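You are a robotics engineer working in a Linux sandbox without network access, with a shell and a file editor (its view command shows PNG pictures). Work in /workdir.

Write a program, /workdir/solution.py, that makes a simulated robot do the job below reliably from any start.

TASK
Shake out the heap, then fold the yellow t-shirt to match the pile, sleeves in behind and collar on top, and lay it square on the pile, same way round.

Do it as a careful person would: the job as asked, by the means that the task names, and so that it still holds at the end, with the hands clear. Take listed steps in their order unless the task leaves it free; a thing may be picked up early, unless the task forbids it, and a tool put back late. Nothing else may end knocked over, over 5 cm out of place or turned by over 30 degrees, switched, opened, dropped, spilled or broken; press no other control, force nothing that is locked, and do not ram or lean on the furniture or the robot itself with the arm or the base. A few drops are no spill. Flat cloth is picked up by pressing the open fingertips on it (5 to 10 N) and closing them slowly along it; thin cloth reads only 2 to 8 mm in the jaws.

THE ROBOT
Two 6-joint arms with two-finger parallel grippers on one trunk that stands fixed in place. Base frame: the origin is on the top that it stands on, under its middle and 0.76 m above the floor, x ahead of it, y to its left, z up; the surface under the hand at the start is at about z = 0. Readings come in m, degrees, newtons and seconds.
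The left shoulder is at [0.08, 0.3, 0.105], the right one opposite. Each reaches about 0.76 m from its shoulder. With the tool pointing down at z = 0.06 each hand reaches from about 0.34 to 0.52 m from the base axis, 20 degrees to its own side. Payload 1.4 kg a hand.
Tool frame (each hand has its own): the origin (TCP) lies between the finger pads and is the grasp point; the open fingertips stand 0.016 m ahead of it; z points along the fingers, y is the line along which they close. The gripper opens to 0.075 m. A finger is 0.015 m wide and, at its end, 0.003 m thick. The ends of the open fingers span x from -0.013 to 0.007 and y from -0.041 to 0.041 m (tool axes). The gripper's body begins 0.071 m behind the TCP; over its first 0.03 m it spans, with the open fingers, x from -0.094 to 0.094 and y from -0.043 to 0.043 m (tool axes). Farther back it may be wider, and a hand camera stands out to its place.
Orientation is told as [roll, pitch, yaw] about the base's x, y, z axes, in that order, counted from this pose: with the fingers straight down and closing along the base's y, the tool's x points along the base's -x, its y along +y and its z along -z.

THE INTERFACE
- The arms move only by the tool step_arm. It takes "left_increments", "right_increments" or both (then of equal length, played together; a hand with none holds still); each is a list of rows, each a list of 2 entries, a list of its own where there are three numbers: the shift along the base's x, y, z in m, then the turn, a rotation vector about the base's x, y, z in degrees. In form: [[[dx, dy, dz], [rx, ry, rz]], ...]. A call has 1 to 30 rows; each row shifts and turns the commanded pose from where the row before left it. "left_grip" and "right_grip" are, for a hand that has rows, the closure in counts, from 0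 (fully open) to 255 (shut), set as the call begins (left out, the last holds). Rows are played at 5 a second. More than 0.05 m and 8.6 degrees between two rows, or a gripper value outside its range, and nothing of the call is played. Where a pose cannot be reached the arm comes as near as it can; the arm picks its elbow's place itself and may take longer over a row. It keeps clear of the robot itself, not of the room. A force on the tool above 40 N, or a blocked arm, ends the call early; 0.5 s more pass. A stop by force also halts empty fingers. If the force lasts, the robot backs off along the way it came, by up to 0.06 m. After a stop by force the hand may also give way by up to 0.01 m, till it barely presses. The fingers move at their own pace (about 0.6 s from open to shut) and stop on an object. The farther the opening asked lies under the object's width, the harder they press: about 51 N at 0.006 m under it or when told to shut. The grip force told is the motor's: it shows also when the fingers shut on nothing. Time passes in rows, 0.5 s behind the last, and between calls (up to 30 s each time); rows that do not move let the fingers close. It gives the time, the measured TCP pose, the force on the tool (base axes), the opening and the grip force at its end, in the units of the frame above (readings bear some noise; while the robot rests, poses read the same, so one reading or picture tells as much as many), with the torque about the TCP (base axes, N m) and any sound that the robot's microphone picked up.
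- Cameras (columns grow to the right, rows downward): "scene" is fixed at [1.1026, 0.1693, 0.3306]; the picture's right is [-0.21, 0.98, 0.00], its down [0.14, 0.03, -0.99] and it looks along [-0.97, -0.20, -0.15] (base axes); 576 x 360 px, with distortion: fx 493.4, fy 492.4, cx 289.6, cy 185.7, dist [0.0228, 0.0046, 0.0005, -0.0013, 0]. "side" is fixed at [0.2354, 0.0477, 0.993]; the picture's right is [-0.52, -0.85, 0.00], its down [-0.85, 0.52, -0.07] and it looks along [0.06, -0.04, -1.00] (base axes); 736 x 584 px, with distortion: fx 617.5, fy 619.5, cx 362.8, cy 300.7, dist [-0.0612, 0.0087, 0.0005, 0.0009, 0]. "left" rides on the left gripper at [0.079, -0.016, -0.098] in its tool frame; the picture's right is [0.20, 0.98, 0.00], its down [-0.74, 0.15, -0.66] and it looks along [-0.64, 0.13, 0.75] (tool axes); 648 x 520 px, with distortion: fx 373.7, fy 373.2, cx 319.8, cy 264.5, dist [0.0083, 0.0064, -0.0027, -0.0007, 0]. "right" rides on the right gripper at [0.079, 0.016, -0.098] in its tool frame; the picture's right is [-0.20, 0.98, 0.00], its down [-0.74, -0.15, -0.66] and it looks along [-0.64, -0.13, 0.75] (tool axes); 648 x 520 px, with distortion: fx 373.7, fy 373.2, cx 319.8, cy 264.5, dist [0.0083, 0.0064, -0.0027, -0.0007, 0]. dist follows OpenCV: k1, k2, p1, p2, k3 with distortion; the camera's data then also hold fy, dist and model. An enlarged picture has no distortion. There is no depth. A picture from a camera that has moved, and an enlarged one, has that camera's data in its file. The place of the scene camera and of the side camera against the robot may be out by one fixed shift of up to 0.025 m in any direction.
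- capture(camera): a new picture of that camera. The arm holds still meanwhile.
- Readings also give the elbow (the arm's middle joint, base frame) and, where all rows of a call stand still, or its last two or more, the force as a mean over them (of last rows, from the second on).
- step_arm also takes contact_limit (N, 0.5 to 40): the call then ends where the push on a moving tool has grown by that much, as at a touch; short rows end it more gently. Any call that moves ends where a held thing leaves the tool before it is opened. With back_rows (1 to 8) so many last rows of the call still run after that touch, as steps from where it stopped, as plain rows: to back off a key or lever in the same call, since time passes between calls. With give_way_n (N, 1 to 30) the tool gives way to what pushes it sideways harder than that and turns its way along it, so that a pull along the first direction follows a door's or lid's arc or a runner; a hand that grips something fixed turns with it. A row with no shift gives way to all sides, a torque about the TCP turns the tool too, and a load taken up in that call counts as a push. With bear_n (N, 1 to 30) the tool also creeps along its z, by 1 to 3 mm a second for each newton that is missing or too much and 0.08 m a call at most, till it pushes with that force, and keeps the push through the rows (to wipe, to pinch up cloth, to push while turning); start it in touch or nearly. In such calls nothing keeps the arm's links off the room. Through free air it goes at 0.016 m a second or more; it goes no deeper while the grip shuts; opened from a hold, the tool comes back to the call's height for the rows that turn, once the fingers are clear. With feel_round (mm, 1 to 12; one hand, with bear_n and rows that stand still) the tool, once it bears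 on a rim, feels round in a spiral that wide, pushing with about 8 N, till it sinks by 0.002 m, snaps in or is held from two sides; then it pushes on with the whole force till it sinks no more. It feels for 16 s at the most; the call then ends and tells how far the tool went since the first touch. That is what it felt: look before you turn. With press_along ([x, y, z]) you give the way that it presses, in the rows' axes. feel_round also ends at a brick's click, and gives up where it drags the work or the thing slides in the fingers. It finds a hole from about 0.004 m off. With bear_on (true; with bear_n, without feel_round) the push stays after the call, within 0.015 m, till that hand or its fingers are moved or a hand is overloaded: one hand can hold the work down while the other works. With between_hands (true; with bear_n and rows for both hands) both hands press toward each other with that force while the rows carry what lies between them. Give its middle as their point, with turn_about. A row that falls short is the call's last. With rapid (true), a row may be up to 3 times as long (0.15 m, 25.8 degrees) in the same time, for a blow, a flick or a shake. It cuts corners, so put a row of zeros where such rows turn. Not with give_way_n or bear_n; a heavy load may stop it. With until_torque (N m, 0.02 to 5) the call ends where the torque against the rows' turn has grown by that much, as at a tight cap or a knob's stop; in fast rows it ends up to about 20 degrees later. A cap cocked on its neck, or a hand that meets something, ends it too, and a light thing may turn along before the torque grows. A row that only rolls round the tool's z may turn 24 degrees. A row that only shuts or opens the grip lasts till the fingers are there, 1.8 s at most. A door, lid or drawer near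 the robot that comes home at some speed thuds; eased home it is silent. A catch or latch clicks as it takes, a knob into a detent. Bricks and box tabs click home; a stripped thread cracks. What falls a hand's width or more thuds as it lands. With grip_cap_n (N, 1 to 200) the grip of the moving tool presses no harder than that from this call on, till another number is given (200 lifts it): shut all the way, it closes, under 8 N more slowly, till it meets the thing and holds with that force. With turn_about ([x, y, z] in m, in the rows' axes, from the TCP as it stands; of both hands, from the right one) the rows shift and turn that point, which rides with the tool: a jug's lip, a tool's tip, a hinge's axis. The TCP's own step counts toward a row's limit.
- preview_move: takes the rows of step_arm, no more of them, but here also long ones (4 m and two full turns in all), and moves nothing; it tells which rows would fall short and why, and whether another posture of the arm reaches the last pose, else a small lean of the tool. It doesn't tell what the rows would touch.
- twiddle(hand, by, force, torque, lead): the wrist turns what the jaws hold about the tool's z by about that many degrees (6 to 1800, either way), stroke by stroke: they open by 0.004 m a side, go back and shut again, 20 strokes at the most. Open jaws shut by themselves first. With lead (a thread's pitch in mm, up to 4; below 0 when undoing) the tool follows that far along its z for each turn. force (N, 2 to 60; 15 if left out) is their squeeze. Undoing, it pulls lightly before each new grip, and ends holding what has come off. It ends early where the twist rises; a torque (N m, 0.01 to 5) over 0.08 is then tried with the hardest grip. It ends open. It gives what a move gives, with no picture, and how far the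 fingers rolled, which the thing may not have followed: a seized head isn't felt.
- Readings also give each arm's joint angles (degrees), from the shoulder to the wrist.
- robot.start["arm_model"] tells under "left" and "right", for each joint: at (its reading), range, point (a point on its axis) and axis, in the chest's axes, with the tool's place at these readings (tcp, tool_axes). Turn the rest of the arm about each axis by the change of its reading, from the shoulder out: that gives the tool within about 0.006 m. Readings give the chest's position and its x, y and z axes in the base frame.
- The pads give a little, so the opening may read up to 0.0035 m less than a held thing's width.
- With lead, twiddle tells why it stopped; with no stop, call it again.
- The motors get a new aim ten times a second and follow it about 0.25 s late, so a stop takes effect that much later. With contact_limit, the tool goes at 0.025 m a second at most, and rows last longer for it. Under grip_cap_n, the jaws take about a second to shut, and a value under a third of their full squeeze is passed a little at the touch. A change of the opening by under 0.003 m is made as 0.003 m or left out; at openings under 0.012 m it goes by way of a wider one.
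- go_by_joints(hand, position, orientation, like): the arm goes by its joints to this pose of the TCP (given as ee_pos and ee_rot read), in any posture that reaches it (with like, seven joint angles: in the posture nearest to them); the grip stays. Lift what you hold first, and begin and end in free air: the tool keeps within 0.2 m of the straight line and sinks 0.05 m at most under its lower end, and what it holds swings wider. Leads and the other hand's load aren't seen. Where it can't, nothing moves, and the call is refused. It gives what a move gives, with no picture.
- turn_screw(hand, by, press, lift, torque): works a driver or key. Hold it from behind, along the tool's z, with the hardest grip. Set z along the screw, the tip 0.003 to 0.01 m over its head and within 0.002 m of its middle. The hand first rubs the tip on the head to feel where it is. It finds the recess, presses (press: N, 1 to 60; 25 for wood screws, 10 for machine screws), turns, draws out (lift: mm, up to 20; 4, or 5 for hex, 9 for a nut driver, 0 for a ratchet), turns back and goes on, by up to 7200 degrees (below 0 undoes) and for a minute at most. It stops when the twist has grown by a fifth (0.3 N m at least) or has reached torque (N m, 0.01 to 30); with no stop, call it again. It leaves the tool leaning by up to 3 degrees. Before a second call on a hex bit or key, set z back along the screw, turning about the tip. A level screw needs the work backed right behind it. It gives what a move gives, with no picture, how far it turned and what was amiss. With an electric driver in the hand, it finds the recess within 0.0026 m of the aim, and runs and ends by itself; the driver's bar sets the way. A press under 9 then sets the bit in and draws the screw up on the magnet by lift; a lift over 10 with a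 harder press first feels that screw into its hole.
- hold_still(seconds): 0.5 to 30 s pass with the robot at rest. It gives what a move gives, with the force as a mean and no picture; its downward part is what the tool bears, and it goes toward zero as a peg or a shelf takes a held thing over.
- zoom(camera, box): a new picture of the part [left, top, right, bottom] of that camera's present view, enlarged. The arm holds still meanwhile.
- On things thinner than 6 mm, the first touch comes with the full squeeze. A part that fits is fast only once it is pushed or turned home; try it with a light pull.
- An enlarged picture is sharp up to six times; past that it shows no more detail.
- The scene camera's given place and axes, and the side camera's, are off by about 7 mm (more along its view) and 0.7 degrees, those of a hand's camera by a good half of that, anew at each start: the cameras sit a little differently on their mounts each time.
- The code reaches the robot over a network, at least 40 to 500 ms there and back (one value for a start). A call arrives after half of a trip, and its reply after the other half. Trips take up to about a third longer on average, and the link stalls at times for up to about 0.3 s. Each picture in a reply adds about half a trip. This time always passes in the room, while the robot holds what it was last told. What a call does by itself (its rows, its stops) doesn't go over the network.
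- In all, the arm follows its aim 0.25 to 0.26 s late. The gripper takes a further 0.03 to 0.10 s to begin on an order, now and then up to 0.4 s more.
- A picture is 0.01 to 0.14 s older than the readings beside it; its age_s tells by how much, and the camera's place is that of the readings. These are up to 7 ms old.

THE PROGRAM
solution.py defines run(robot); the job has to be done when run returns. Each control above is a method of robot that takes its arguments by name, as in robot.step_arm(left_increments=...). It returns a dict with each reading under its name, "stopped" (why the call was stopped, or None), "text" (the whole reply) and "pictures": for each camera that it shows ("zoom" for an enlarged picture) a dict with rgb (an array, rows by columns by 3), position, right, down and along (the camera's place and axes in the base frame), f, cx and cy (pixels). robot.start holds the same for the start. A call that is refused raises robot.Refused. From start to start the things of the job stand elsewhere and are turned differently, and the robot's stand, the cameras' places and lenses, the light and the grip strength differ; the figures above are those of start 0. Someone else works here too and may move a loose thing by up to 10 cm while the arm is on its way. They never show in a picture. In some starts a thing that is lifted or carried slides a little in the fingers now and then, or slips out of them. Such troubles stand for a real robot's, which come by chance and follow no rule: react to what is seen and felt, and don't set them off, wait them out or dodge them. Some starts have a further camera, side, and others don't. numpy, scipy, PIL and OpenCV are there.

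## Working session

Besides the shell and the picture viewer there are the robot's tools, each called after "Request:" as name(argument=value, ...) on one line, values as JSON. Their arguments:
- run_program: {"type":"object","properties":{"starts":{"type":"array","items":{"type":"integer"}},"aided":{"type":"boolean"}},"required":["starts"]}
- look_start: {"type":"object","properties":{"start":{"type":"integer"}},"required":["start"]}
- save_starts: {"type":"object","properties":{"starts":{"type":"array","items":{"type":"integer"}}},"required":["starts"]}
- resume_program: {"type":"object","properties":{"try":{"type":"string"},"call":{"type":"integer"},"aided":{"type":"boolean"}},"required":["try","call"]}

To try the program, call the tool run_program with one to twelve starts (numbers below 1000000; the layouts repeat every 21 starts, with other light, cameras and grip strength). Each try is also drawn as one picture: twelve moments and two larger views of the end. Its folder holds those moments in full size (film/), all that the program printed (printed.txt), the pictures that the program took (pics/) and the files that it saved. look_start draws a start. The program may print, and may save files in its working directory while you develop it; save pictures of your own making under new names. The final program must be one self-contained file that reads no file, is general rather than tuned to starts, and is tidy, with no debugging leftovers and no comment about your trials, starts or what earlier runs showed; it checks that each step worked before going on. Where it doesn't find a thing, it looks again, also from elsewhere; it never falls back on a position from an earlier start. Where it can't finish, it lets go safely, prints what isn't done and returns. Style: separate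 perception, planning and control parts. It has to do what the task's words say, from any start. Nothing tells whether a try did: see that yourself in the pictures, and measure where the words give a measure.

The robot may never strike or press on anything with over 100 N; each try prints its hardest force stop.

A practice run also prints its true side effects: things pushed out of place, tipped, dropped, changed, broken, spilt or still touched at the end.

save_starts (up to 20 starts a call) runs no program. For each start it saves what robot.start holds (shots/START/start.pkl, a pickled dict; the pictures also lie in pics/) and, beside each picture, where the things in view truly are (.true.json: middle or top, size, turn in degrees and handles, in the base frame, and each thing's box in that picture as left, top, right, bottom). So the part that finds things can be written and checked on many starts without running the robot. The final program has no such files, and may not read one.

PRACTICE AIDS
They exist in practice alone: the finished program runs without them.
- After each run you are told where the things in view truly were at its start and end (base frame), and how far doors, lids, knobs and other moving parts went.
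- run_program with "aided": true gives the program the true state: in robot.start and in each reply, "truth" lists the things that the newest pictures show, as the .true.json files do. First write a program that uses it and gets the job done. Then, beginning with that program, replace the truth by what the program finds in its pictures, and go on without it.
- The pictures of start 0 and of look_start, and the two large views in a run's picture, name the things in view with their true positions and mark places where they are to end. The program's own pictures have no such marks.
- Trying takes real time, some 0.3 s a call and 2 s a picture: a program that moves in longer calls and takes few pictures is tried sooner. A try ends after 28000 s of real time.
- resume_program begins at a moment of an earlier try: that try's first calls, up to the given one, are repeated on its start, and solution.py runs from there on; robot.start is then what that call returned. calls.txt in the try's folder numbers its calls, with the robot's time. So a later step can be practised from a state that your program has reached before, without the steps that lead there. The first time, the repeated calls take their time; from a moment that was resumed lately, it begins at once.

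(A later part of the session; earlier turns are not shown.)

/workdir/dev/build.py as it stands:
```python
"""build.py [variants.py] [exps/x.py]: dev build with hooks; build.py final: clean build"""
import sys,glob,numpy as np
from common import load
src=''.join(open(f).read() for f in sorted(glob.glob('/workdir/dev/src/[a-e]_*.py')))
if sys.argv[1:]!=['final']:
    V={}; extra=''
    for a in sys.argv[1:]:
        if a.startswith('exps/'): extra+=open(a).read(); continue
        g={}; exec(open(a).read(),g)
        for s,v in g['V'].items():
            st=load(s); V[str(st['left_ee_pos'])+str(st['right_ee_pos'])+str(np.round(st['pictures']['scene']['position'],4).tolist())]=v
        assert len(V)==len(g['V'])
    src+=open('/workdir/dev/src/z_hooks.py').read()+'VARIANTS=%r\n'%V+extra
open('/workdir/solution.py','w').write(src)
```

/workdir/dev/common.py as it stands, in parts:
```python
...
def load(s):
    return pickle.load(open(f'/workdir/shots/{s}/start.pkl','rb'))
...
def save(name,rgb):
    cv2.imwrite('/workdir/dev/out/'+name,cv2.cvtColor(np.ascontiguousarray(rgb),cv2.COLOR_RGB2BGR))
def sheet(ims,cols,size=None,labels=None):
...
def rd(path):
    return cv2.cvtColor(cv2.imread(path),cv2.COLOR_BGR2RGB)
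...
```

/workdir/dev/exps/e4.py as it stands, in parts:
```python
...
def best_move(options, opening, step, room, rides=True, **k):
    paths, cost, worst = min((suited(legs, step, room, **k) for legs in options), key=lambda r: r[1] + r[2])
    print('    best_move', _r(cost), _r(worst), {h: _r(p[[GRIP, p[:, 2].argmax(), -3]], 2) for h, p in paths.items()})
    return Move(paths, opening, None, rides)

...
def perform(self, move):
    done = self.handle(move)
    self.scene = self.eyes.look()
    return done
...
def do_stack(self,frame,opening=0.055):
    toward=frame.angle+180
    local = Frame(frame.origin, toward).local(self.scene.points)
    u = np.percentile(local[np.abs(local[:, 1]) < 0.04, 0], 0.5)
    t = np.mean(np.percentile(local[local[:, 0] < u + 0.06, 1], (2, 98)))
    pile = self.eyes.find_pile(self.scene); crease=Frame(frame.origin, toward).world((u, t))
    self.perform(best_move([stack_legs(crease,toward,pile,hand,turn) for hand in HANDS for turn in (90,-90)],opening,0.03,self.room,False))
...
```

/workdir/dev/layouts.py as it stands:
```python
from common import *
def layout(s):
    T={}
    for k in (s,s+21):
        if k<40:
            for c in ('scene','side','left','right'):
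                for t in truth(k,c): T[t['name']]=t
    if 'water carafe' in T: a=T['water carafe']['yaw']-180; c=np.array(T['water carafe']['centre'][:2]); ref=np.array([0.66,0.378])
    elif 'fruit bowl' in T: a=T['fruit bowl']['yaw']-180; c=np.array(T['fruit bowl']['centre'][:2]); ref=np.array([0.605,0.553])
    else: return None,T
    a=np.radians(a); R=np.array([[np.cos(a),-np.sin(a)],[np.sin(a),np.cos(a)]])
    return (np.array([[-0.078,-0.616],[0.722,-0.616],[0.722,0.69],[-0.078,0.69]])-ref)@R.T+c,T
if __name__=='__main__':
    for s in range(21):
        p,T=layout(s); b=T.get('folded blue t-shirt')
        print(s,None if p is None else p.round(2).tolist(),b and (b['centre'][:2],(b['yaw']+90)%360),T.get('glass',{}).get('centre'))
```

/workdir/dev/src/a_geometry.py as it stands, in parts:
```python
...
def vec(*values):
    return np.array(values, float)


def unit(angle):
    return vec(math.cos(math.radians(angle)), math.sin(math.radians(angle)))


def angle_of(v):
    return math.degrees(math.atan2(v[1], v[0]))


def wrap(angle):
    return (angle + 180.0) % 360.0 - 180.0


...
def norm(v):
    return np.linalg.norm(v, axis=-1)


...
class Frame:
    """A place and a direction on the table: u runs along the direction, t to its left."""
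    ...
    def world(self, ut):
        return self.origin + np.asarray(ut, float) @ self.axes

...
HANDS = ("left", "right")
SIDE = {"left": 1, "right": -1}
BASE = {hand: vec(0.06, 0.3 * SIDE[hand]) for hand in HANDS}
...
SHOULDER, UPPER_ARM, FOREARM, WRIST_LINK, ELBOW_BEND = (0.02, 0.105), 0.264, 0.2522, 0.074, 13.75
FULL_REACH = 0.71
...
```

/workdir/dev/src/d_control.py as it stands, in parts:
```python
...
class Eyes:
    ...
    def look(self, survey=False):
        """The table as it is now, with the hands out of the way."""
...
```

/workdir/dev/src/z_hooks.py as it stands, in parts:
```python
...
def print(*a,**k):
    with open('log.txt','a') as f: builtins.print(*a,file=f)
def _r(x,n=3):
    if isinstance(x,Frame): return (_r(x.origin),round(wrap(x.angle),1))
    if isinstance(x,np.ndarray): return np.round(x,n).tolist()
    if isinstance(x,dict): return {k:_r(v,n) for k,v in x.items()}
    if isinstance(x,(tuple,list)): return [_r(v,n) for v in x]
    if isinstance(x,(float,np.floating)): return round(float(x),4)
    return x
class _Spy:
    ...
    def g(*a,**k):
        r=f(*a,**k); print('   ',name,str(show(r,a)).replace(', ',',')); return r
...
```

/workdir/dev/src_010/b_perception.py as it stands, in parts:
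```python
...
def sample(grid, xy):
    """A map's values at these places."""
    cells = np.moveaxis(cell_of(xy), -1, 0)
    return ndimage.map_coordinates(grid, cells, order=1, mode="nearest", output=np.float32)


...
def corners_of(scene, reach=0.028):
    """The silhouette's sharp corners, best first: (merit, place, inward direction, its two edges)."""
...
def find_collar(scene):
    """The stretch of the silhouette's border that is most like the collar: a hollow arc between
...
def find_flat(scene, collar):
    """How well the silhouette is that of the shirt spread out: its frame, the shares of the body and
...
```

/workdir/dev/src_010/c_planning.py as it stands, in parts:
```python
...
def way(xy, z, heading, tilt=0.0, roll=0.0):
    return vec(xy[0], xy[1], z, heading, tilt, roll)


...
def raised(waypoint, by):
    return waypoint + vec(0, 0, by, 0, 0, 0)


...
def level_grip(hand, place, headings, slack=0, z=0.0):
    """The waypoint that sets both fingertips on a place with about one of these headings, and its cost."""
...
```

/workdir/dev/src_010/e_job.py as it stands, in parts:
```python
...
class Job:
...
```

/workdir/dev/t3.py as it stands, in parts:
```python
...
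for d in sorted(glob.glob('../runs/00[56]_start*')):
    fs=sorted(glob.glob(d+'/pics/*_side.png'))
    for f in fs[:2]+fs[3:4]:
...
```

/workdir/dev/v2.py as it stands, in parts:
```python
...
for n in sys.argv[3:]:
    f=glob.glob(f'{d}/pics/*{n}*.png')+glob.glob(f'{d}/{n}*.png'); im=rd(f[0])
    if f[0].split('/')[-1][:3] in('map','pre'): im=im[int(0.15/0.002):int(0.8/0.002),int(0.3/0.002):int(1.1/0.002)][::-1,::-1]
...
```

```bash
cd /workdir/dev; cat > exps/e5.py <<'EOF'
def drag_legs(hand, place, toward, stations, turn, slack=30):
    """stations: (xy, z, direction of the trailing cloth, lean)"""
    grip = level_grip(hand, place, [toward + turn], slack)[0]
    leg = [grip, raised(grip, 0.025)]
    for xy, z, trail, lean in stations:
        leg.append(way(xy, z, grip[3] + wrap(trail - toward), 0, -np.sign(turn) * lean))
    return {hand: leg}
def _do(self):
    self.eyes.shift=vec(-0.008,-0.005)
    self.scene=self.eyes.look(survey=False)
    centre=vec(0.34,0.277)
    if EXP=='corner':
        place=vec(0.405,0.058)+0.03*unit(223); end=centre+0.1*unit(85)
        st=[(place+(0.005,0.03),0.085,235,30),(place+(-0.02,0.1),0.1,255,30),(end-0.05*unit(95),0.1,265,30),(end,0.062,265,30)]
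        toward=223
    if EXP=='side':
        place=vec(0.305,0.062-0.022); end=centre+0.075*unit(85)
        st=[(place+(0.0,0.03),0.1,268,30),(place+(0.01,0.1),0.115,265,30),(end-0.05*unit(85),0.11,265,30),(end,0.062,265,30)]
        toward=270
    if EXP=='hang':
        return do_stack(self,Frame((0.2,-0.036),0))
    self.perform(best_move([drag_legs('left',place,toward,st,turn) for turn in (90,-90)],0.04,0.03,self.room,False))
Job.do=_do
EXP='corner'
EOF
python3 build.py exps/e3.py exps/e4.py exps/e5.py
```

```text
(no output)
```

Request:
resume_program(try="016_start2", call=98, aided=true)

```text
start 2: the program ran to its end; ended at 192 s after 16 calls; force stops 0; side effects: none; picture: runs/017_start2/film.png
truly, at the start (base frame, m): yellow t-shirt middle [0.205, 0.066, 0.033], its own corners (two of the hem, then the upper outer ends) [[0.131, 0.049, 0.002], [0.182, 0.064, 0.001], [0.257, -0.027, 0.001], [0.139, 0.129, 0.001]], the middle of its top edge [0.284, 0.045, 0.003], 19% lying open; folded blue t-shirt middle [0.339, 0.272, 0.031], turned -100.0 degrees; folded green t-shirt middle [0.336, 0.259, 0.01], turned -102.0 degrees; glass middle [0.635, 0.228, 0.045], turned -174.0 degrees; water carafe middle [0.66, 0.378, 0.105], turned 180.0 degrees; orange middle [0.57, 0.563, 0.038], turned -177.0 degrees; fruit bowl middle [0.605, 0.553, 0.036], turned -180.0 degrees; apple middle [0.642, 0.554, 0.037], turned -179.0 degrees
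truly, at the end (base frame, m): yellow t-shirt middle [0.376, 0.258, 0.053], its own corners (two of the hem, then the upper outer ends) [[0.313, 0.195, 0.054], [0.375, 0.158, 0.045], [0.346, 0.211, 0.054], [0.349, 0.212, 0.05]], the middle of its top edge [0.319, 0.179, 0.041], 29% lying open; folded blue t-shirt middle [0.34, 0.281, 0.031], turned -99.0 degrees; folded green t-shirt middle [0.336, 0.261, 0.01], turned -102.0 degrees; water carafe middle [0.66, 0.378, 0.105], turned 180.0 degrees; glass middle [0.635, 0.228, 0.045], turned -174.0 degrees
```

```bash
cd /workdir/dev; cut -c1-260 ../runs/017_start2/log.txt | head -30; ls ../runs/017_start2/pics ../runs/017_start2| grep png | tr '\n' ' '; cat > v3.py <<'EOF'
"""v3.py W RUN:name ... : like v2 across runs; names 'last:N' = last N scene/side pictures"""
import sys,glob
from common import *
W=int(sys.argv[1]); ims=[]
for a in sys.argv[2:]:
    r,ns=a.split(':'); d=glob.glob('../runs/%s*'%r)[0]
    fs=[]
    for n in ns.split(','):
        if n[0]=='-': fs+=sorted(glob.glob(d+'/pics/*_scene.png')+glob.glob(d+'/pics/*_side.png'))[int(n):]
        elif n=='maps': fs+=sorted(glob.glob(d+'/map*.png'))
        else: fs+=(sorted(glob.glob(f'{d}/pics/*{n}*.png'))+sorted(glob.glob(f'{d}/*{n}*.png')))[:1]
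    for f in fs:
        im=rd(f); n=f.split('/')[-1]
        if n[:3] in('map','pre'): im=im[int(0.15/0.002):int(0.8/0.002),int(0.2/0.002):int(1.2/0.002)][::-1,::-1]
        im=cv2.resize(im,(W,int(W*im.shape[0]/im.shape[1])),interpolation=cv2.INTER_CUBIC); o=np.zeros((int(W*0.72),W,3),np.uint8); o[:len(im)]=im[:len(o)]; cv2.putText(o,r+' '+n[:-4],(3,14),0,0.45,(255,0,0),1); ims.append(o)
out=sheet(ims,min(len(ims),1600//W)); save('m.png',out); print(out.shape)
EOF
python3 v3.py 530 017:-6
```

```text
variant {} /workdir/runs/017_start2
[1] pic side
    LOOK 1 views 1 area 0.0453 centre [0.311, -0.036] shift [-0.008, -0.005] TRUTH c [0.312, -0.032, 0.016] top 0.043 open 0.29 neck [0.203, -0.038, 0.002]
    best_move 0.0607 0.0784 {'left': [[0.38, 0.04, 0.0, -46.99, 6.54, -0.0], [0.35, 0.38, 0.17, 1.6, 14.79, -19.45], [0.35, 0.38, 0.06, -0.58, 10.55, -22.04]]}
[2] hover   t=176.2 w=10 |l16 [0.382,0.037,0.05] [0,-7,-47] F[2,-1,0] g0.0401  
[3] pic left
    offset_seen [[0.004,-0.012],0.0006]
[4] pinch   t=177.3 w=17 |l1 [0.388,0.027,0.017] [0,-7,-47] F[1,0,2] g0.0401  
[5] pinch   t=178.8 w=38 |l4 [0.388,0.027,0.012] [0,-7,-47] F[0,-1,3] g0.0401  
[6] pinch   t=180.6 w=76 |l3 [0.388,0.027,0.011] [0,-7,-47] F[2,-2,7] g0.0051  
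[7] carry   t=183.2 w=116 |l9 [0.365,0.137,0.083] [-29,-4,-15] F[3,-1,1] g0.0051  
[8] pic scene
[9] pic side
[10] carry   t=186.3 w=166 |l10 [0.347,0.374,0.064] [-23,-10,0] F[0,-1,0] g0.0048  
[11] pic scene
[12] pic side
[13] release t=188.7 w=199 |l6 [0.346,0.376,0.171] [-19,-16,2] F[-1,0,-4] g0.0258  
[14] park    t=191.4 w=203 |l10 [0.356,0.297,0.342] [-7,55,131] F[2,2,4] g0.0  
[15] pic side
    LOOK 15 views 1 area 0.0487 centre [0.402, 0.269] shift [-0.006, -0.01] TRUTH c [0.376, 0.258, 0.053] top 0.076 open 0.29 neck [0.319, 0.179, 0.041]
[16] pic scene
END {'yellow t-shirt': {'name': 'yellow t-shirt', 'centre': [0.376, 0.258, 0.053], 'corners': [[0.413, 0.123, 0.039], [0.492, 0.299, 0.046], [0.338, 0.385, 0.061], [0.228, 0.239, 0.052]], 'top_z': 0.076, 'own_corners': [[0.313, 0.195, 0.054], [0.375, 0.158, 0.
film.png map_001.png map_015.png 123_side.png 124_side.png 127_left.png 132_scene.png 133_side.png 135_scene.png 136_side.png 139_side.png 140_scene.png (762, 1590, 3)
```

View /workdir/dev/out/m.png

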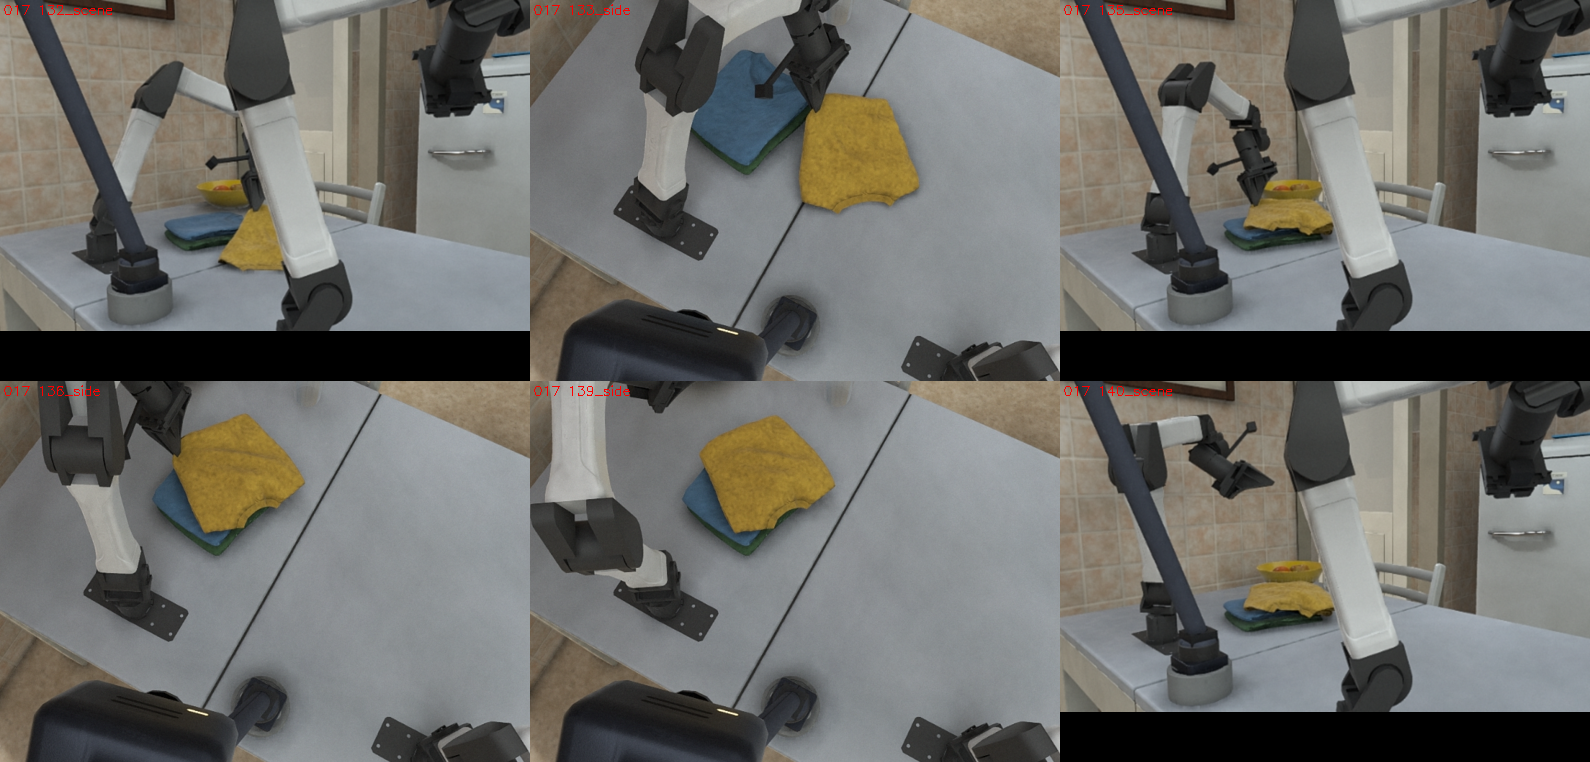

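```bash
cd /workdir/dev; ls -d ../runs/009* ../runs/010* | tr '\n' ' '; cat story.py; for s in ../runs/010*; do echo $s $(ls $s/map*.png | wc -l); done
```

```text
../runs/009_start0 ../runs/009_start10 ../runs/009_start15 ../runs/009_start17 ../runs/009_start19 ../runs/009_start2 ../runs/009_start20 ../runs/009_start23 ../runs/009_start25 ../runs/009_start4 ../runs/009_start5 ../runs/009_start6 ../runs/010_start0 ../runs/010_start10 ../runs/010_start15 ../runs/010_start17 ../runs/010_start19 ../runs/010_start2 ../runs/010_start23 ../runs/010_start25 ../runs/010_start4 ../runs/010_start5 ../runs/010_start6 ../runs/010_start9 """story.py RUN STARTS [W] [box] [from]: one row of maps per start, each labelled with the move that led to it"""
import sys,glob,re
from common import *
run=sys.argv[1]; starts=sys.argv[2].split(',') if sys.argv[2]!='all' else sorted([d.split('start')[1] for d in glob.glob(f'../runs/{run}_start*')],key=int)
W=int(sys.argv[3]) if len(sys.argv)>3 else 200; x0,x1,y0,y1=eval(sys.argv[4]) if len(sys.argv)>4 and sys.argv[4] else (0.08,0.68,-0.36,0.28)
sel=eval(sys.argv[5]) if len(sys.argv)>5 else slice(1,None); cols=1600//W; rows=[]
for s in starts:
    d=f'../runs/{run}_start{s}'; lab={}; last=''
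    for l in open(d+'/log.txt'):
        m=re.match(r'\s+plan_(\w+) \((\[.*?\]),(None)?',l)
        if m and not m[3]: last=m[1][:5]+re.sub(r"[\[\]']",'',m[2])
        m=re.match(r'\s+MOVE (.*)',l)
        if m: last=m[1]
        m=re.match(r'\s+LOOK (\d+)',l)
        if m: lab[int(m[1])]=last; last=''
    ims=[]
    for f in sorted(glob.glob(d+'/map_*.png'))[sel]:
        im=rd(f)[int((x0+0.1)/0.002):int((x1+0.1)/0.002),int((y0+0.7)/0.002):int((y1+0.7)/0.002)][::-1,::-1]; n=int(f[-7:-4])
        im=cv2.resize(im,(W,int(W*im.shape[0]/im.shape[1])),interpolation=cv2.INTER_AREA if W<im.shape[1] else cv2.INTER_CUBIC); cv2.putText(im,f'{s}:{n} {lab.get(n,"")}',(2,12),0,0.45,(255,0,0),1); ims.append(im)
    if not ims: continue
    if len(sys.argv)>6: rows+=ims
    else: rows+=ims+[np.zeros_like(ims[0])]*(-len(ims)%cols)
out=sheet(rows,cols); save('m.png',out); print(out.shape)
../runs/010_start0 7
../runs/010_start10 13
../runs/010_start15 11
../runs/010_start17 11
../runs/010_start19 9
../runs/010_start2 10
../runs/010_start23 8
../runs/010_start25 12
../runs/010_start4 11
../runs/010_start5 8
../runs/010_start6 7
../runs/010_start9 7
```

```bash
cd /workdir/dev; python3 story.py 010 0,17,2,4,5,6,9,10 200 "(0.0,0.7,-0.42,0.4)" "slice(0,8)"
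```

```text
(1352, 1600, 3)
```

View /workdir/dev/out/m.png

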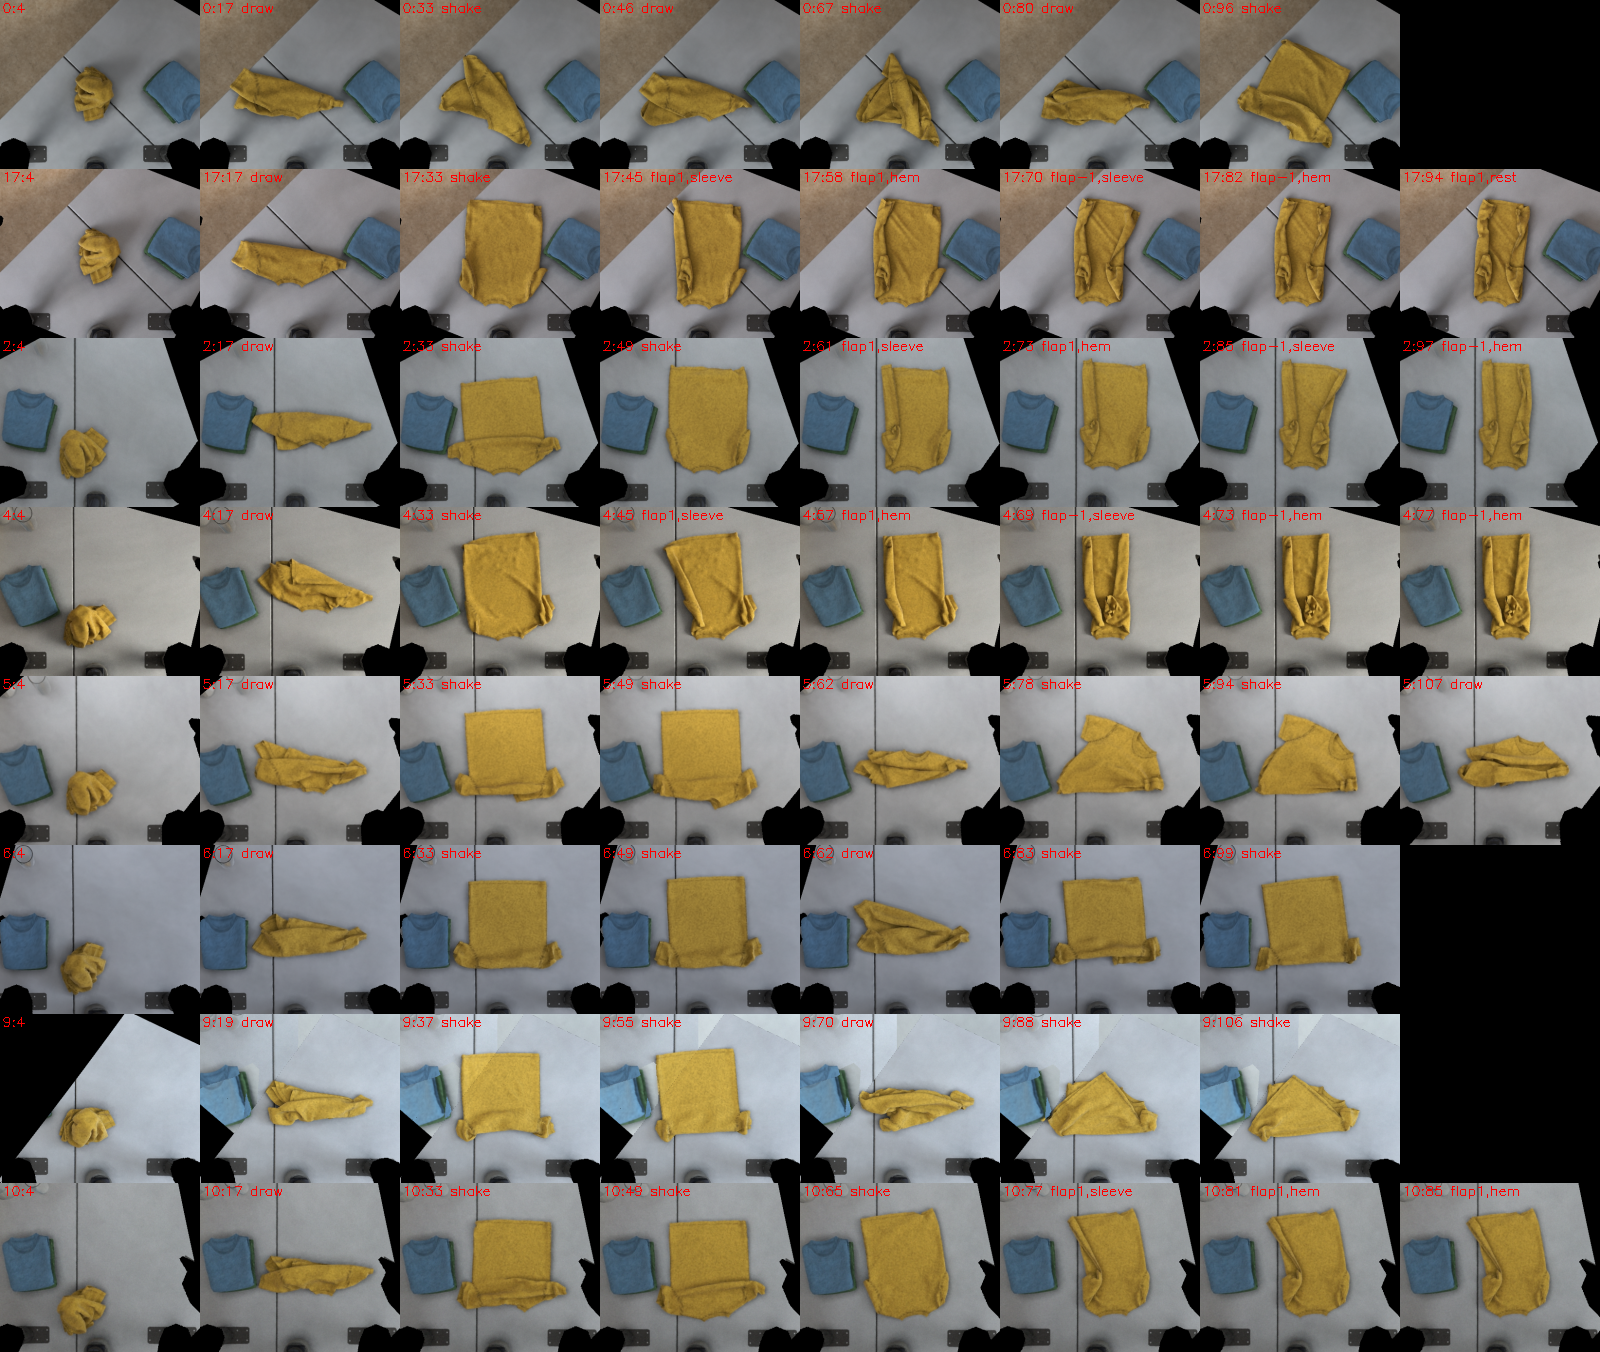

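```bash
cd /workdir/dev; grep -n "LOOK" ../runs/010_start6/log.txt | cut -c1-200 | head -3;  grep -n "LOOK" ../runs/010_start0/log.txt | cut -c1-200 | tail -1; cat > exps/e6.py <<'EOF'
def hem_corners(scene):
    cs=[c for c in corners_of(scene)]
    best=min(((abs(norm(a.place-b.place)-0.3)/0.02+np.abs(sample(scene.depth,np.linspace(a.place,b.place,20))).mean()/0.003+abs(wrap(a.inward-angle_of(b.place-a.place))-45)/20+abs(wrap(b.inward-angle_of(a.place-b.place))+45)/20,a,b) for a,b in itertools.permutations(cs,2)),key=lambda r:r[0])
    print('hem',_r(best)); return sorted(best[1:],key=lambda c:-c.place[1])
def hem_move(scene,room,lay):
    cs=hem_corners(scene); across=angle_of(cs[0].place-cs[1].place)-90
    places=[c.place+0.033*unit(c.inward+15*s*(1 if abs(wrap(c.inward))>90 else -1)) for c,s in zip(cs,(1,-1))]
    half=(norm(places[0]-places[1])-0.012)/2; depth=0.02; hanging=0.46
    def station(choose, radius):
        return min(np.arange(0.1, 0.65, 0.005), key=lambda u: abs(choose(norm(lay.world((u, SIDE[hand] * half)) - BASE[hand]) for hand in HANDS) - radius))
    aloft = station(min, 0.37)
    far = station(max, SHOULDER[0] + math.sqrt((FULL_REACH - 0.015) ** 2 - (hanging - SHOULDER[1]) ** 2))
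    legs={}
    for hand, place in zip(HANDS, places):
        grip=level_grip(hand, place, [across], 40)[0]; t = SIDE[hand] * half
        legs[hand]=[grip,raised(grip, 0.025), way(lay.world((aloft, t)), 0.25, lay.angle, 35),way(lay.world((aloft, t)), 0.5, lay.angle, 84),way(lay.world((far, t)), hanging, lay.angle, 84)]
        legs[hand]+=[way(lay.world((depth + u, t)), z, lay.angle, tilt) for u, z, tilt in ((0.13, 0.13, 6), (0.025, 0.065, -15), (0, 0.014, -15))]
    return best_move([legs],0.04,0.045,room,False)
def _do(self):
    self.scene=self.eyes.look(survey=False)
    self.perform(hem_move(self.scene,self.room,LAY))
    c=find_collar(self.scene); find_flat(self.scene,c)
Job.do=_do
LAY=Frame((0.15,-0.06),0)
EOF
python3 build.py exps/e3.py exps/e4.py exps/e6.py
```

```text
6:    LOOK 4 views 1 area 0.0251 centre [0.189, 0.059] shift [0.0, 0.0] TRUTH c [0.198, 0.059, 0.033] top 0.116 open 0.19 neck [0.279, 0.061, 0.003]
24:    LOOK 17 views 1 area 0.0520 centre [0.313, -0.024] shift [0.0, 0.002] TRUTH c [0.319, -0.038, 0.015] top 0.045 open 0.37 neck [0.307, -0.069, 0.002]
46:    LOOK 33 views 1 area 0.1228 centre [0.36, -0.042] shift [0.006, -0.009] TRUTH c [0.328, -0.043, 0.006] top 0.031 open 0.82 neck [0.23, -0.045, 0.003]
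132:    LOOK 96 views 1 area 0.1117 centre [0.315, -0.004] shift [0.003, -0.005] TRUTH c [0.29, -0.002, 0.007] top 0.037 open 0.78 neck [0.174, 0.027, 0.002]
```

Request:
resume_program(try="010_start6", call=33, aided=true)

```text
start 6: the program ran to its end; ended at 103 s after 19 calls; force stops 0; side effects: none; picture: runs/018_start6/film.png
truly, at the start (base frame, m): yellow t-shirt middle [0.198, 0.059, 0.033], its own corners (two of the hem, then the upper outer ends) [[0.131, 0.022, 0.002], [0.176, 0.05, 0.001], [0.273, -0.016, 0.001], [0.117, 0.102, 0.001]], the middle of its top edge [0.279, 0.061, 0.003], 19% lying open; folded blue t-shirt middle [0.307, 0.287, 0.031], turned -88.0 degrees; folded green t-shirt middle [0.307, 0.279, 0.01], turned -90.0 degrees; glass middle [0.631, 0.273, 0.045], turned 171.0 degrees; water carafe middle [0.66, 0.378, 0.105], turned 180.0 degrees; orange middle [0.57, 0.563, 0.038], turned -177.0 degrees; fruit bowl middle [0.605, 0.553, 0.036], turned -180.0 degrees
truly, at the end (base frame, m): yellow t-shirt middle [0.319, -0.057, 0.008], its own corners (two of the hem, then the upper outer ends) [[0.194, 0.075, 0.021], [0.175, -0.199, 0.007], [0.362, -0.217, 0.001], [0.359, 0.122, 0.001]], the middle of its top edge [0.511, -0.055, 0.004], 72% lying open; folded blue t-shirt middle [0.307, 0.287, 0.031], turned -88.0 degrees; folded green t-shirt middle [0.307, 0.279, 0.01], turned -90.0 degrees; water carafe middle [0.66, 0.378, 0.105], turned 180.0 degrees; glass middle [0.631, 0.273, 0.045], turned 171.0 degrees
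```

```bash
cd /workdir/dev; cut -c1-330 ../runs/018_start6/log.txt | head -30; python3 v3.py 530 018:-6
```

```text
variant {} /workdir/runs/018_start6
[1] pic side
    LOOK 1 views 1 area 0.1229 centre [0.353, -0.033] shift [0.0, 0.0] TRUTH c [0.328, -0.043, 0.006] top 0.031 open 0.82 neck [0.23, -0.045, 0.003]
hem [2.4255, [0.9958, [0.536, -0.187], 138.1721, [-169.5965, 85.9407]], [1.1672, [0.535, 0.122], -131.2433, [-82.4882, -179.9984]]]
    best_move 0.0679 0.2438 {'left': [[0.52, 0.09, 0.0, 0.14, 21.43, 0.03], [0.41, 0.06, 0.5, -1.7, 93.1, -4.08], [0.17, 0.06, 0.01, -0.01, -14.03, -1.25]], 'right': [[0.52, -0.16, 0.0, 0.36, 14.61, -0.03], [0.41, -0.18, 0.5, 0.18, 85.65, 0.39], [0.17, -0.18, 0.01, -0.98, -12.54, 1.43]]}
[2] hover   t=76.2 w=10 |l9 [0.515,0.094,0.045] [-2,-21,0] F[2,-1,1] g0.04 |r9 [0.513,-0.159,0.05] [2,-14,0] F[10,2,2] g0.04  
[3] pic left
    offset_seen [[0.024,-0.016],0.0005]
[4] pic right
    offset_seen [[0.012,-0.01],0.0006]
[5] pinch   t=78.2 w=16 |l1 [0.521,0.095,0.023] [-1,-23,0] F[5,-1,2] g0.04 |r1 [0.529,-0.164,0.02] [0,-15,0] F[6,2,1] g0.04  
[6] pinch   t=79.2 w=22 |l1 [0.521,0.093,0.011] [1,-21,0] F[0,0,3] g0.04 |r1 [0.533,-0.171,0.016] [0,-15,0] F[2,1,1] g0.04  
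[7] pinch   t=80.9 w=33 |l4 [0.522,0.092,0.01] [0,-22,0] F[2,0,5] g0.04 |r4 [0.534,-0.171,0.006] [0,-15,0] F[5,1,3] g0.04  
[8] pinch   t=84.2 w=59 |l3 [0.524,0.089,0.009] [-1,-22,0] F[0,1,8] g0.002 |r3 [0.537,-0.17,0.005] [0,-16,0] F[2,0,7] g0.0031  
[9] carry   t=88.0 w=98 |l15 [0.407,0.06,0.478] [143,-89,-147] F[-1,4,-7] g0.002 |r15 [0.407,-0.181,0.473] [-2,-83,2] F[-1,-3,-6] g0.0031  
[10] carry   t=89.4 w=118 |l3 [0.411,0.06,0.499] [174,-87,-179] F[-1,3,-5] g0.002 |r3 [0.41,-0.182,0.504] [2,-86,-1] F[-1,-2,-8] g0.0031  
[11] pic scene
[12] pic side
[13] carry   t=95.6 w=217 |l22 [0.171,0.061,0.017] [-2,13,0] F[1,0,2] g0.002 |r22 [0.173,-0.18,0.019] [1,11,-1] F[3,0,0] g0.0031  
[14] pic scene
[15] pic side
[16] release t=98.7 w=300 |l6 [0.17,0.063,0.126] [-1,15,0] F[-1,1,-3] g0.0259 |r6 [0.211,-0.137,0.129] [4,11,-1] F[-4,-3,-4] g0.0259  
[17] park    t=101.7 w=305 |l10 [0.355,0.293,0.343] [-8,55,130] F[-2,-1,-3] g0.0 |r10 [0.352,-0.295,0.334] [6,55,-132] F[-1,-3,3] g0.0  
[18] pic side
    LOOK 18 views 1 area 0.1078 centre [0.332, -0.061] shift [0.013, -0.01] TRUTH c [0.319, -0.057, 0.008] top 0.033 open 0.72 neck [0.511, -0.055, 0.004]
    find_collar [([0.528,-0.057],-178.4),3.3886,0.0843]
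    find_flat [([0.532,-0.057],-179.7),0.8122,[0.0405,0.2262],0.0]
[19] pic scene
END {'yellow t-shirt': {'name': 'yellow t-shirt', 'centre': [0.319, -0.057, 0.008], 'corners': [[0.153, -0.204, 0.013], [0.487, -0.161, 0.008], [0.462, 0.074, 0.01], [0.148, 0.078, 0.02]], 'top_z': 0.033, 'own_corners': [[0.194, 0.075, 0.021], [0.175, -0.199, 0.007], [0.362, -0.217, 0.001], [0.359, 0.122, 0.001]], 'lies_open': 0
(762, 1590, 3)
```

View /workdir/dev/out/m.png

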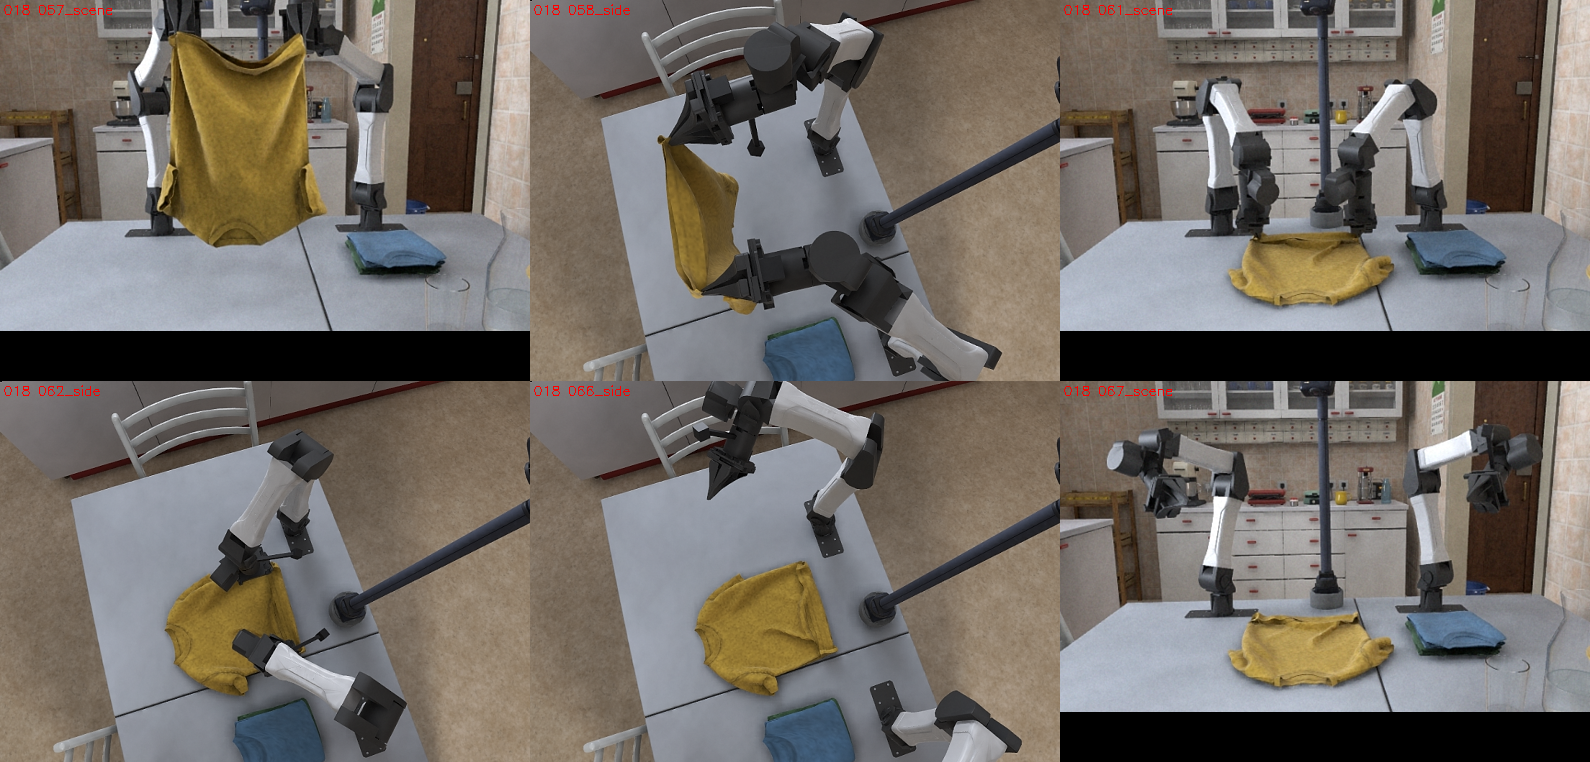

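```bash
cd /workdir/dev; cat > t11.py <<'EOF'
import re,glob,numpy as np
from common import load
rows=[]
for d in sorted(glob.glob('../runs/009_*')+glob.glob('../runs/010_*')):
    s=int(d.split('start')[1])
    for l in open(d+'/log.txt'):
        if 'pinch' in l:
            for m in re.finditer(r'\|([lr])3 \[(.*?)\] \[(.*?)\] F\[(.*?)\] g([\d.]+)',l):
                p=np.array(eval(m[2])); g=float(m[5]); b=np.array([0.06,0.3 if m[1]=='l' else -0.3]); rot=eval(m[3])
                if 0.001<g<0.0036: rows.append((s,m[1]=='l',np.linalg.norm(p[:2]-b),p[2],g,np.hypot(rot[0],rot[1])))
R=np.array(rows); print(len(R))
for lo,hi in((0.1,0.25),(0.25,0.35),(0.35,0.45),(0.45,0.52),(0.52,0.7)):
    k=(R[:,2]>lo)&(R[:,2]<=hi); print(lo,hi,k.sum(),np.round(np.percentile(R[k,3],(10,50,90)),4),R[k,5].mean().round())
A=np.c_[np.ones(len(R)),R[:,2]]; c=np.linalg.lstsq(A,R[:,3],rcond=None)[0]; res=R[:,3]-A@c; print(c,res.std())
keys=sorted(set(map(tuple,R[:,:2]))); m=np.array([res[(R[:,0]==k[0])&(R[:,1]==k[1])].mean() for k in keys]); w=np.concatenate([res[(R[:,0]==k[0])&(R[:,1]==k[1])]-mm for k,mm in zip(keys,m)]); print('between',m.std(),'within',w.std())
print([s for s in range(40) if 'side' not in load(s)['pictures']])
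EOF
python3 t11.py; cat plib.py; cat fake3.py | head -70
```

```text
59
0.1 0.25 18 [0.0017 0.003  0.0053] 1.0
0.25 0.35 18 [0.002 0.003 0.005] 1.0
0.35 0.45 9 [0.002  0.003  0.0054] 1.0
0.45 0.52 7 [0.0026 0.004  0.005 ] 8.0
0.52 0.7 7 [0.0046 0.008  0.016 ] 23.0
[-0.00029851  0.01312298] 0.0024362944248209444
between 0.0022765238446928655 within 0.0016877372439332873
[]
import sys,glob,json,time
sys.path.insert(0,'/workdir/dev')
from common import *
for f in sorted(glob.glob('/workdir/dev/src/[a-e]_*.py')): exec(compile(open(f).read(),f,'exec'))
def canvas(scene,z=0.004):
    im=np.zeros(MAP_SHAPE+(3,),np.uint8); best=np.zeros(MAP_SHAPE)
    for v in scene.views:
        m=np.where(v.laid(v.labels,z)==UNSEEN,0,v.steepness()+(v.name=='side')); b=m>best
        im[b]=v.laid(v.rgb,z,True)[b]; best[b]=m[b]
    return im
def dots(im,pts,c,r=1):
    for p in np.atleast_2d(pts):
        q=cell_of(p[:2]); cv2.circle(im,(int(round(q[1])),int(round(q[0]))),r,c,-1)
def crop(im,xr,yr):
    a=cell_of((xr[0],yr[0])).astype(int); b=cell_of((xr[1],yr[1])).astype(int)
    a=np.maximum(a,0); return np.ascontiguousarray(im[a[0]:b[0],a[1]:b[1]][::-1,::-1])
PAL=np.array([[0,0,0],[150,90,40],[200,200,200],[255,220,0],[0,80,255],[0,160,0]],np.uint8)
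"""stand-in: kinematic arms (every row checked) and a drawn cloth.  fake3.py STARTS [noside] [K=V ...]"""
import sys,os,importlib.util,numpy as np,cv2
sys.path.insert(0,'/workdir/dev')
from common import *
from layouts import layout
A=np.array
def module():
    sp=importlib.util.spec_from_file_location('sol','/workdir/solution.py'); m=importlib.util.module_from_spec(sp); sp.loader.exec_module(m); return m
m=module(); RES=0.0015; ORG=A([-0.3,-0.9]); SH=(900,1200)
def px(p): return np.round(((A(p)-ORG)/RES)[...,::-1]*16).astype(np.int32)
def fill(im,p,c): cv2.fillPoly(im,[px(p)],c,cv2.LINE_8,4)
def line(im,p,c,w=2): cv2.polylines(im,[px(p)],False,c,w,cv2.LINE_AA,4)
YEL=(185,140,35,255); DARK=(160,120,30,255); an=np.radians(np.linspace(-80,80,30))
FRONT=np.c_[0.06*np.cos(an),0.062*np.sin(an)]; SEAM=m.mirrored(m.TOP_EDGE[:3])+(0.012,0)
def move(im,F0,F1,flip=1):
    src=A([[0,0],[0.1,0],[0,0.1]]); M=cv2.getAffineTransform(np.float32(px(F0.world(src))/16),np.float32(px(F1.world(src*(flip,1)))/16))
    return cv2.warpAffine(im,M,SH[::-1],flags=cv2.INTER_NEAREST)
GRID=np.moveaxis(np.indices(SH),0,-1)*RES+ORG
class F:
    class Refused(Exception): pass
    def __init__(s,n,side=True):
        s.start=load(n); s.st=dict(s.start,text='',stopped=None); s.bad=[]; s.path=None; s.z=0.004; s.acts=[]
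        if not side: s.start['pictures'].pop('side')
        tp,T=layout(n%21); tp=layout(0)[0]+0.02 if tp is None else tp; s.bg=np.zeros(SH+(4,),np.uint8); s.bg[:]=(150,125,95,255); fill(s.bg,tp,(160,162,168,255))
        b=T.get('folded blue t-shirt') or dict(centre=[0.75,0.02],yaw=169); s.pf=m.Frame(m.Frame(b['centre'][:2],b['yaw']-90).world((-0.1115,0)),b['yaw']-90)
        s.pile=np.zeros_like(s.bg); fill(s.pile,s.pf.world(m.FOLDED_OUTLINE),(70,115,160,255)); line(s.pile,s.pf.world(FRONT),(58,98,138,255),5)
        p=load(n)['pictures']['side']; uv=project(p,np.dstack([GRID,np.full(SH,0.004)])).astype(np.float32)
        ye=(cv2.remap(m.classify(p['rgb']),uv[...,0],uv[...,1],cv2.INTER_NEAREST)==m.SHIRT)&(m.norm(GRID-T['yellow t-shirt']['centre'][:2])<0.17)
        s.cloth=np.zeros_like(s.bg); s.cloth[m.closed(ye,3)]=YEL
    def pose(s,h,st=None):
        st=st or s.st; R=m.Rotation.from_euler('xyz',st[h+'_ee_rot'],degrees=True).as_matrix()@m.DOWN; return A(st[h+'_ee_pos'])+R@m.TIP,R
    def preview_move(s,**k): return {'text':'every row is in reach'}
    def step_arm(s,**k):
        f=3 if k.get('rapid') else 1; st=dict(s.st); lens=set(); notes=[]; hands=[h for h in m.HANDS if h+'_increments' in k]
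        if s.path and any(k.get(h+'_grip',255)<250 for h in hands): s.act(s.path); s.path=None
        for h in hands:
            rows=k[h+'_increments']; assert 1<=len(rows)<=30; lens.add(len(rows))
            p=A(st[h+'_ee_pos']); R=s.pose(h)[1]; q0=m.joints_for(h,p+R@m.TIP,R)[0]
            if 'bear_n' in k and h+'_grip' not in k: p=p+R[:,2]*0.009
            for i,(d,w) in enumerate(rows):
                assert np.linalg.norm(d)<=0.05*f and np.linalg.norm(w)<=8.6*f,(d,w)
                p=p+d; R=m.Rotation.from_rotvec(w,degrees=True).as_matrix()@R; tip=p+R@m.TIP; q,mg=m.joints_for(h,tip,R)
                crowd=m.strain(h,tip,R)-max(4-mg,0)
                if mg<-1.5 or np.abs(q-q0).max()>24*min(f,1.7) or crowd>(4 if tip[2]<0.16 else 14): notes.append('%s row %d %s margin %.0f jump %.0f crowd %.0f'%(h[0],i,tip.round(2),mg,np.abs(q-q0).max(),crowd))
                q0=q
                if s.path is not None and h in s.path: s.path[h].append(tip)
            st[h+'_ee_pos']=p.round(4).tolist(); st[h+'_ee_rot']=m.Rotation.from_matrix(R@m.DOWN.T).as_euler('xyz',degrees=True).round(2).tolist()
            if h+'_grip' in k: st[h+'_grip_width']=round(max(0.004*('bear_n' in k),0.075*(1-k[h+'_grip']/255)),4)
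        if 'bear_n' in k and any(k.get(h+'_grip')==255 for h in hands): s.path={h:[s.pose(h,st)[0]] for h in hands}
        assert len(lens)==1
        st['time_s']+=lens.pop()*0.2+0.8; st['text']=' '.join(notes[:1]+notes[1:][-1:]); s.st=st
        if notes: s.bad.append((len(s.acts),len(notes),notes[len(notes)//2]))
        return st
    def act(s,path):
        P=np.mean([A(v) for v in path.values()],0); top=P[:,2].max(); a,b=P[0,:2],P[-1,:2]; back=m.angle_of(P[-6,:2]-b) if len(P)>6 else 0
        if top>0.42 and len(path)==1:
            s.acts.append('draw'); G=m.Frame(m.Frame(b,back).world((0.215,0.085)),back-90); s.cloth[:]=0
            fill(s.cloth,G.world(m.mirrored(m.TOP_EDGE+[(0.09,0.23),(0.16,0.2),(0.16,0)])),YEL); line(s.cloth,G.world(SEAM),DARK)
        elif top>0.42:
            s.acts.append('shake'); G=m.Frame(m.Frame(b,back).world((-0.05,0)),back); s.cloth[:]=0; fill(s.cloth,G.world(m.SHIRT_OUTLINE),YEL); line(s.cloth,G.world(SEAM),DARK); s.G=G
        elif P[-1,2]>0.05:
            s.acts.append('stack'); s.cloth[:]=0; G=m.Frame(m.Frame(b,back).world((0.215,0)),back+180); s.z=0.066
            fill(s.cloth,G.world(m.FOLDED_OUTLINE),YEL); line(s.cloth,G.world(FRONT),DARK,5); s.acts.append(str((s.pf.local(G.origin).round(3).tolist(),round(m.wrap(G.angle-s.pf.angle)))))
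        else:
            s.acts.append('fold'); G=m.Frame((a+b)/2-0.008*m.unit(m.angle_of(a-b)),m.angle_of(a-b)); L=G.local(GRID); sel=L[...,0]>0
            if m.norm(a-b)<0.25 or abs(m.wrap(2*(G.angle-s.G.angle)))>90: sel&=np.abs(L[...,1])<0.17
            part=s.cloth*sel[...,None]; s.cloth[sel]=0; part=move(part.astype(np.uint8),G,G,-1); s.cloth[part[...,3]>0]=part[part[...,3]>0]
    def capture(s,camera):
        if camera in m.HANDS:
            sg=m.SIDE[camera]; R=s.pose(camera)[1]; ax=A([[0.20*sg,0.98,0],[-0.74,0.15*sg,-0.66],[-0.64,0.13*sg,0.75]]); U,_,V=np.linalg.svd(ax); ax=U@V@R.T
```

```bash
cd /workdir/dev; cat common.py | head -30; head -1 ../runs/010_start9/log.txt; ls ../shots | wc -l; ls ../shots/*/pics/*side.png | wc -l; cat v.py
```

```text
import pickle, json, numpy as np, cv2, os
def load(s):
    return pickle.load(open(f'/workdir/shots/{s}/start.pkl','rb'))
def truth(s,cam='side'):
    return json.load(open(f'/workdir/shots/{s}/pics/000_{cam}.true.json'))['things']
def save(name,rgb):
    cv2.imwrite('/workdir/dev/out/'+name,cv2.cvtColor(np.ascontiguousarray(rgb),cv2.COLOR_RGB2BGR))
def sheet(ims,cols,size=None,labels=None):
    if size is None: size=ims[0].shape[1::-1]
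    rows=(len(ims)+cols-1)//cols
    out=np.zeros((rows*size[1],cols*size[0],3),np.uint8)
    for i,im in enumerate(ims):
        if im.ndim==2: im=np.dstack([im]*3)
        t=cv2.resize(im,size,interpolation=cv2.INTER_AREA)
        if labels is not None: cv2.putText(t,str(labels[i]),(4,16),0,0.55,(255,0,0),2)
        out[i//cols*size[1]:(i//cols+1)*size[1],i%cols*size[0]:(i%cols+1)*size[0]]=t
    return out
def project(p,X):
    X=np.asarray(X,float); d=X-p['position']
    z=d@p['along']; x=(d@p['right'])/z; y=(d@p['down'])/z
    if p.get('dist') is not None:
        k1,k2,p1,p2,k3=p['dist']; r2=x*x+y*y
        s=1+k1*r2+k2*r2*r2+k3*r2**3
        x,y=x*s+2*p1*x*y+p2*(r2+2*x*x), y*s+p1*(r2+2*y*y)+2*p2*x*y
    return np.stack([p['f']*x+p['cx'],p.get('fy',p['f'])*y+p['cy']],-1)
def topview(p,z=0,xr=(-0.2,0.8),yr=(-0.75,0.75),res=0.003):
    xs=np.arange(xr[1],xr[0],-res); ys=np.arange(yr[1],yr[0],-res)
    Y,X=np.meshgrid(ys,xs)
    uv=project(p,np.stack([X,Y,np.full_like(X,z)],-1)).astype(np.float32)
    return cv2.remap(p['rgb'],uv[...,0],uv[...,1],cv2.INTER_LINEAR)
variant {'SHOULDER_RUN': 0.098, 'HALF_FOLD': 'hem1', 'MAX_T': 205, 'END_TILT': -6, 'FOLD_OPENING': 0.026, 'FOLD_INSET': 0.012} /workdir/runs/010_start9
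40
40
V={}
halves=['hem2','collar2','hem1']
for i,s in enumerate([2,4,5,6,10,15,19,23,25,0,17,9]):
    V[s]=dict(SHOULDER_RUN=[0.08,0.098][i%2],HALF_FOLD=halves[i%3],MAX_T=205,END_TILT=[-24,-24,-6,-6][i%4])
    if (i//2)%2: V[s].update(FOLD_OPENING=0.026,FOLD_INSET=0.012)
```

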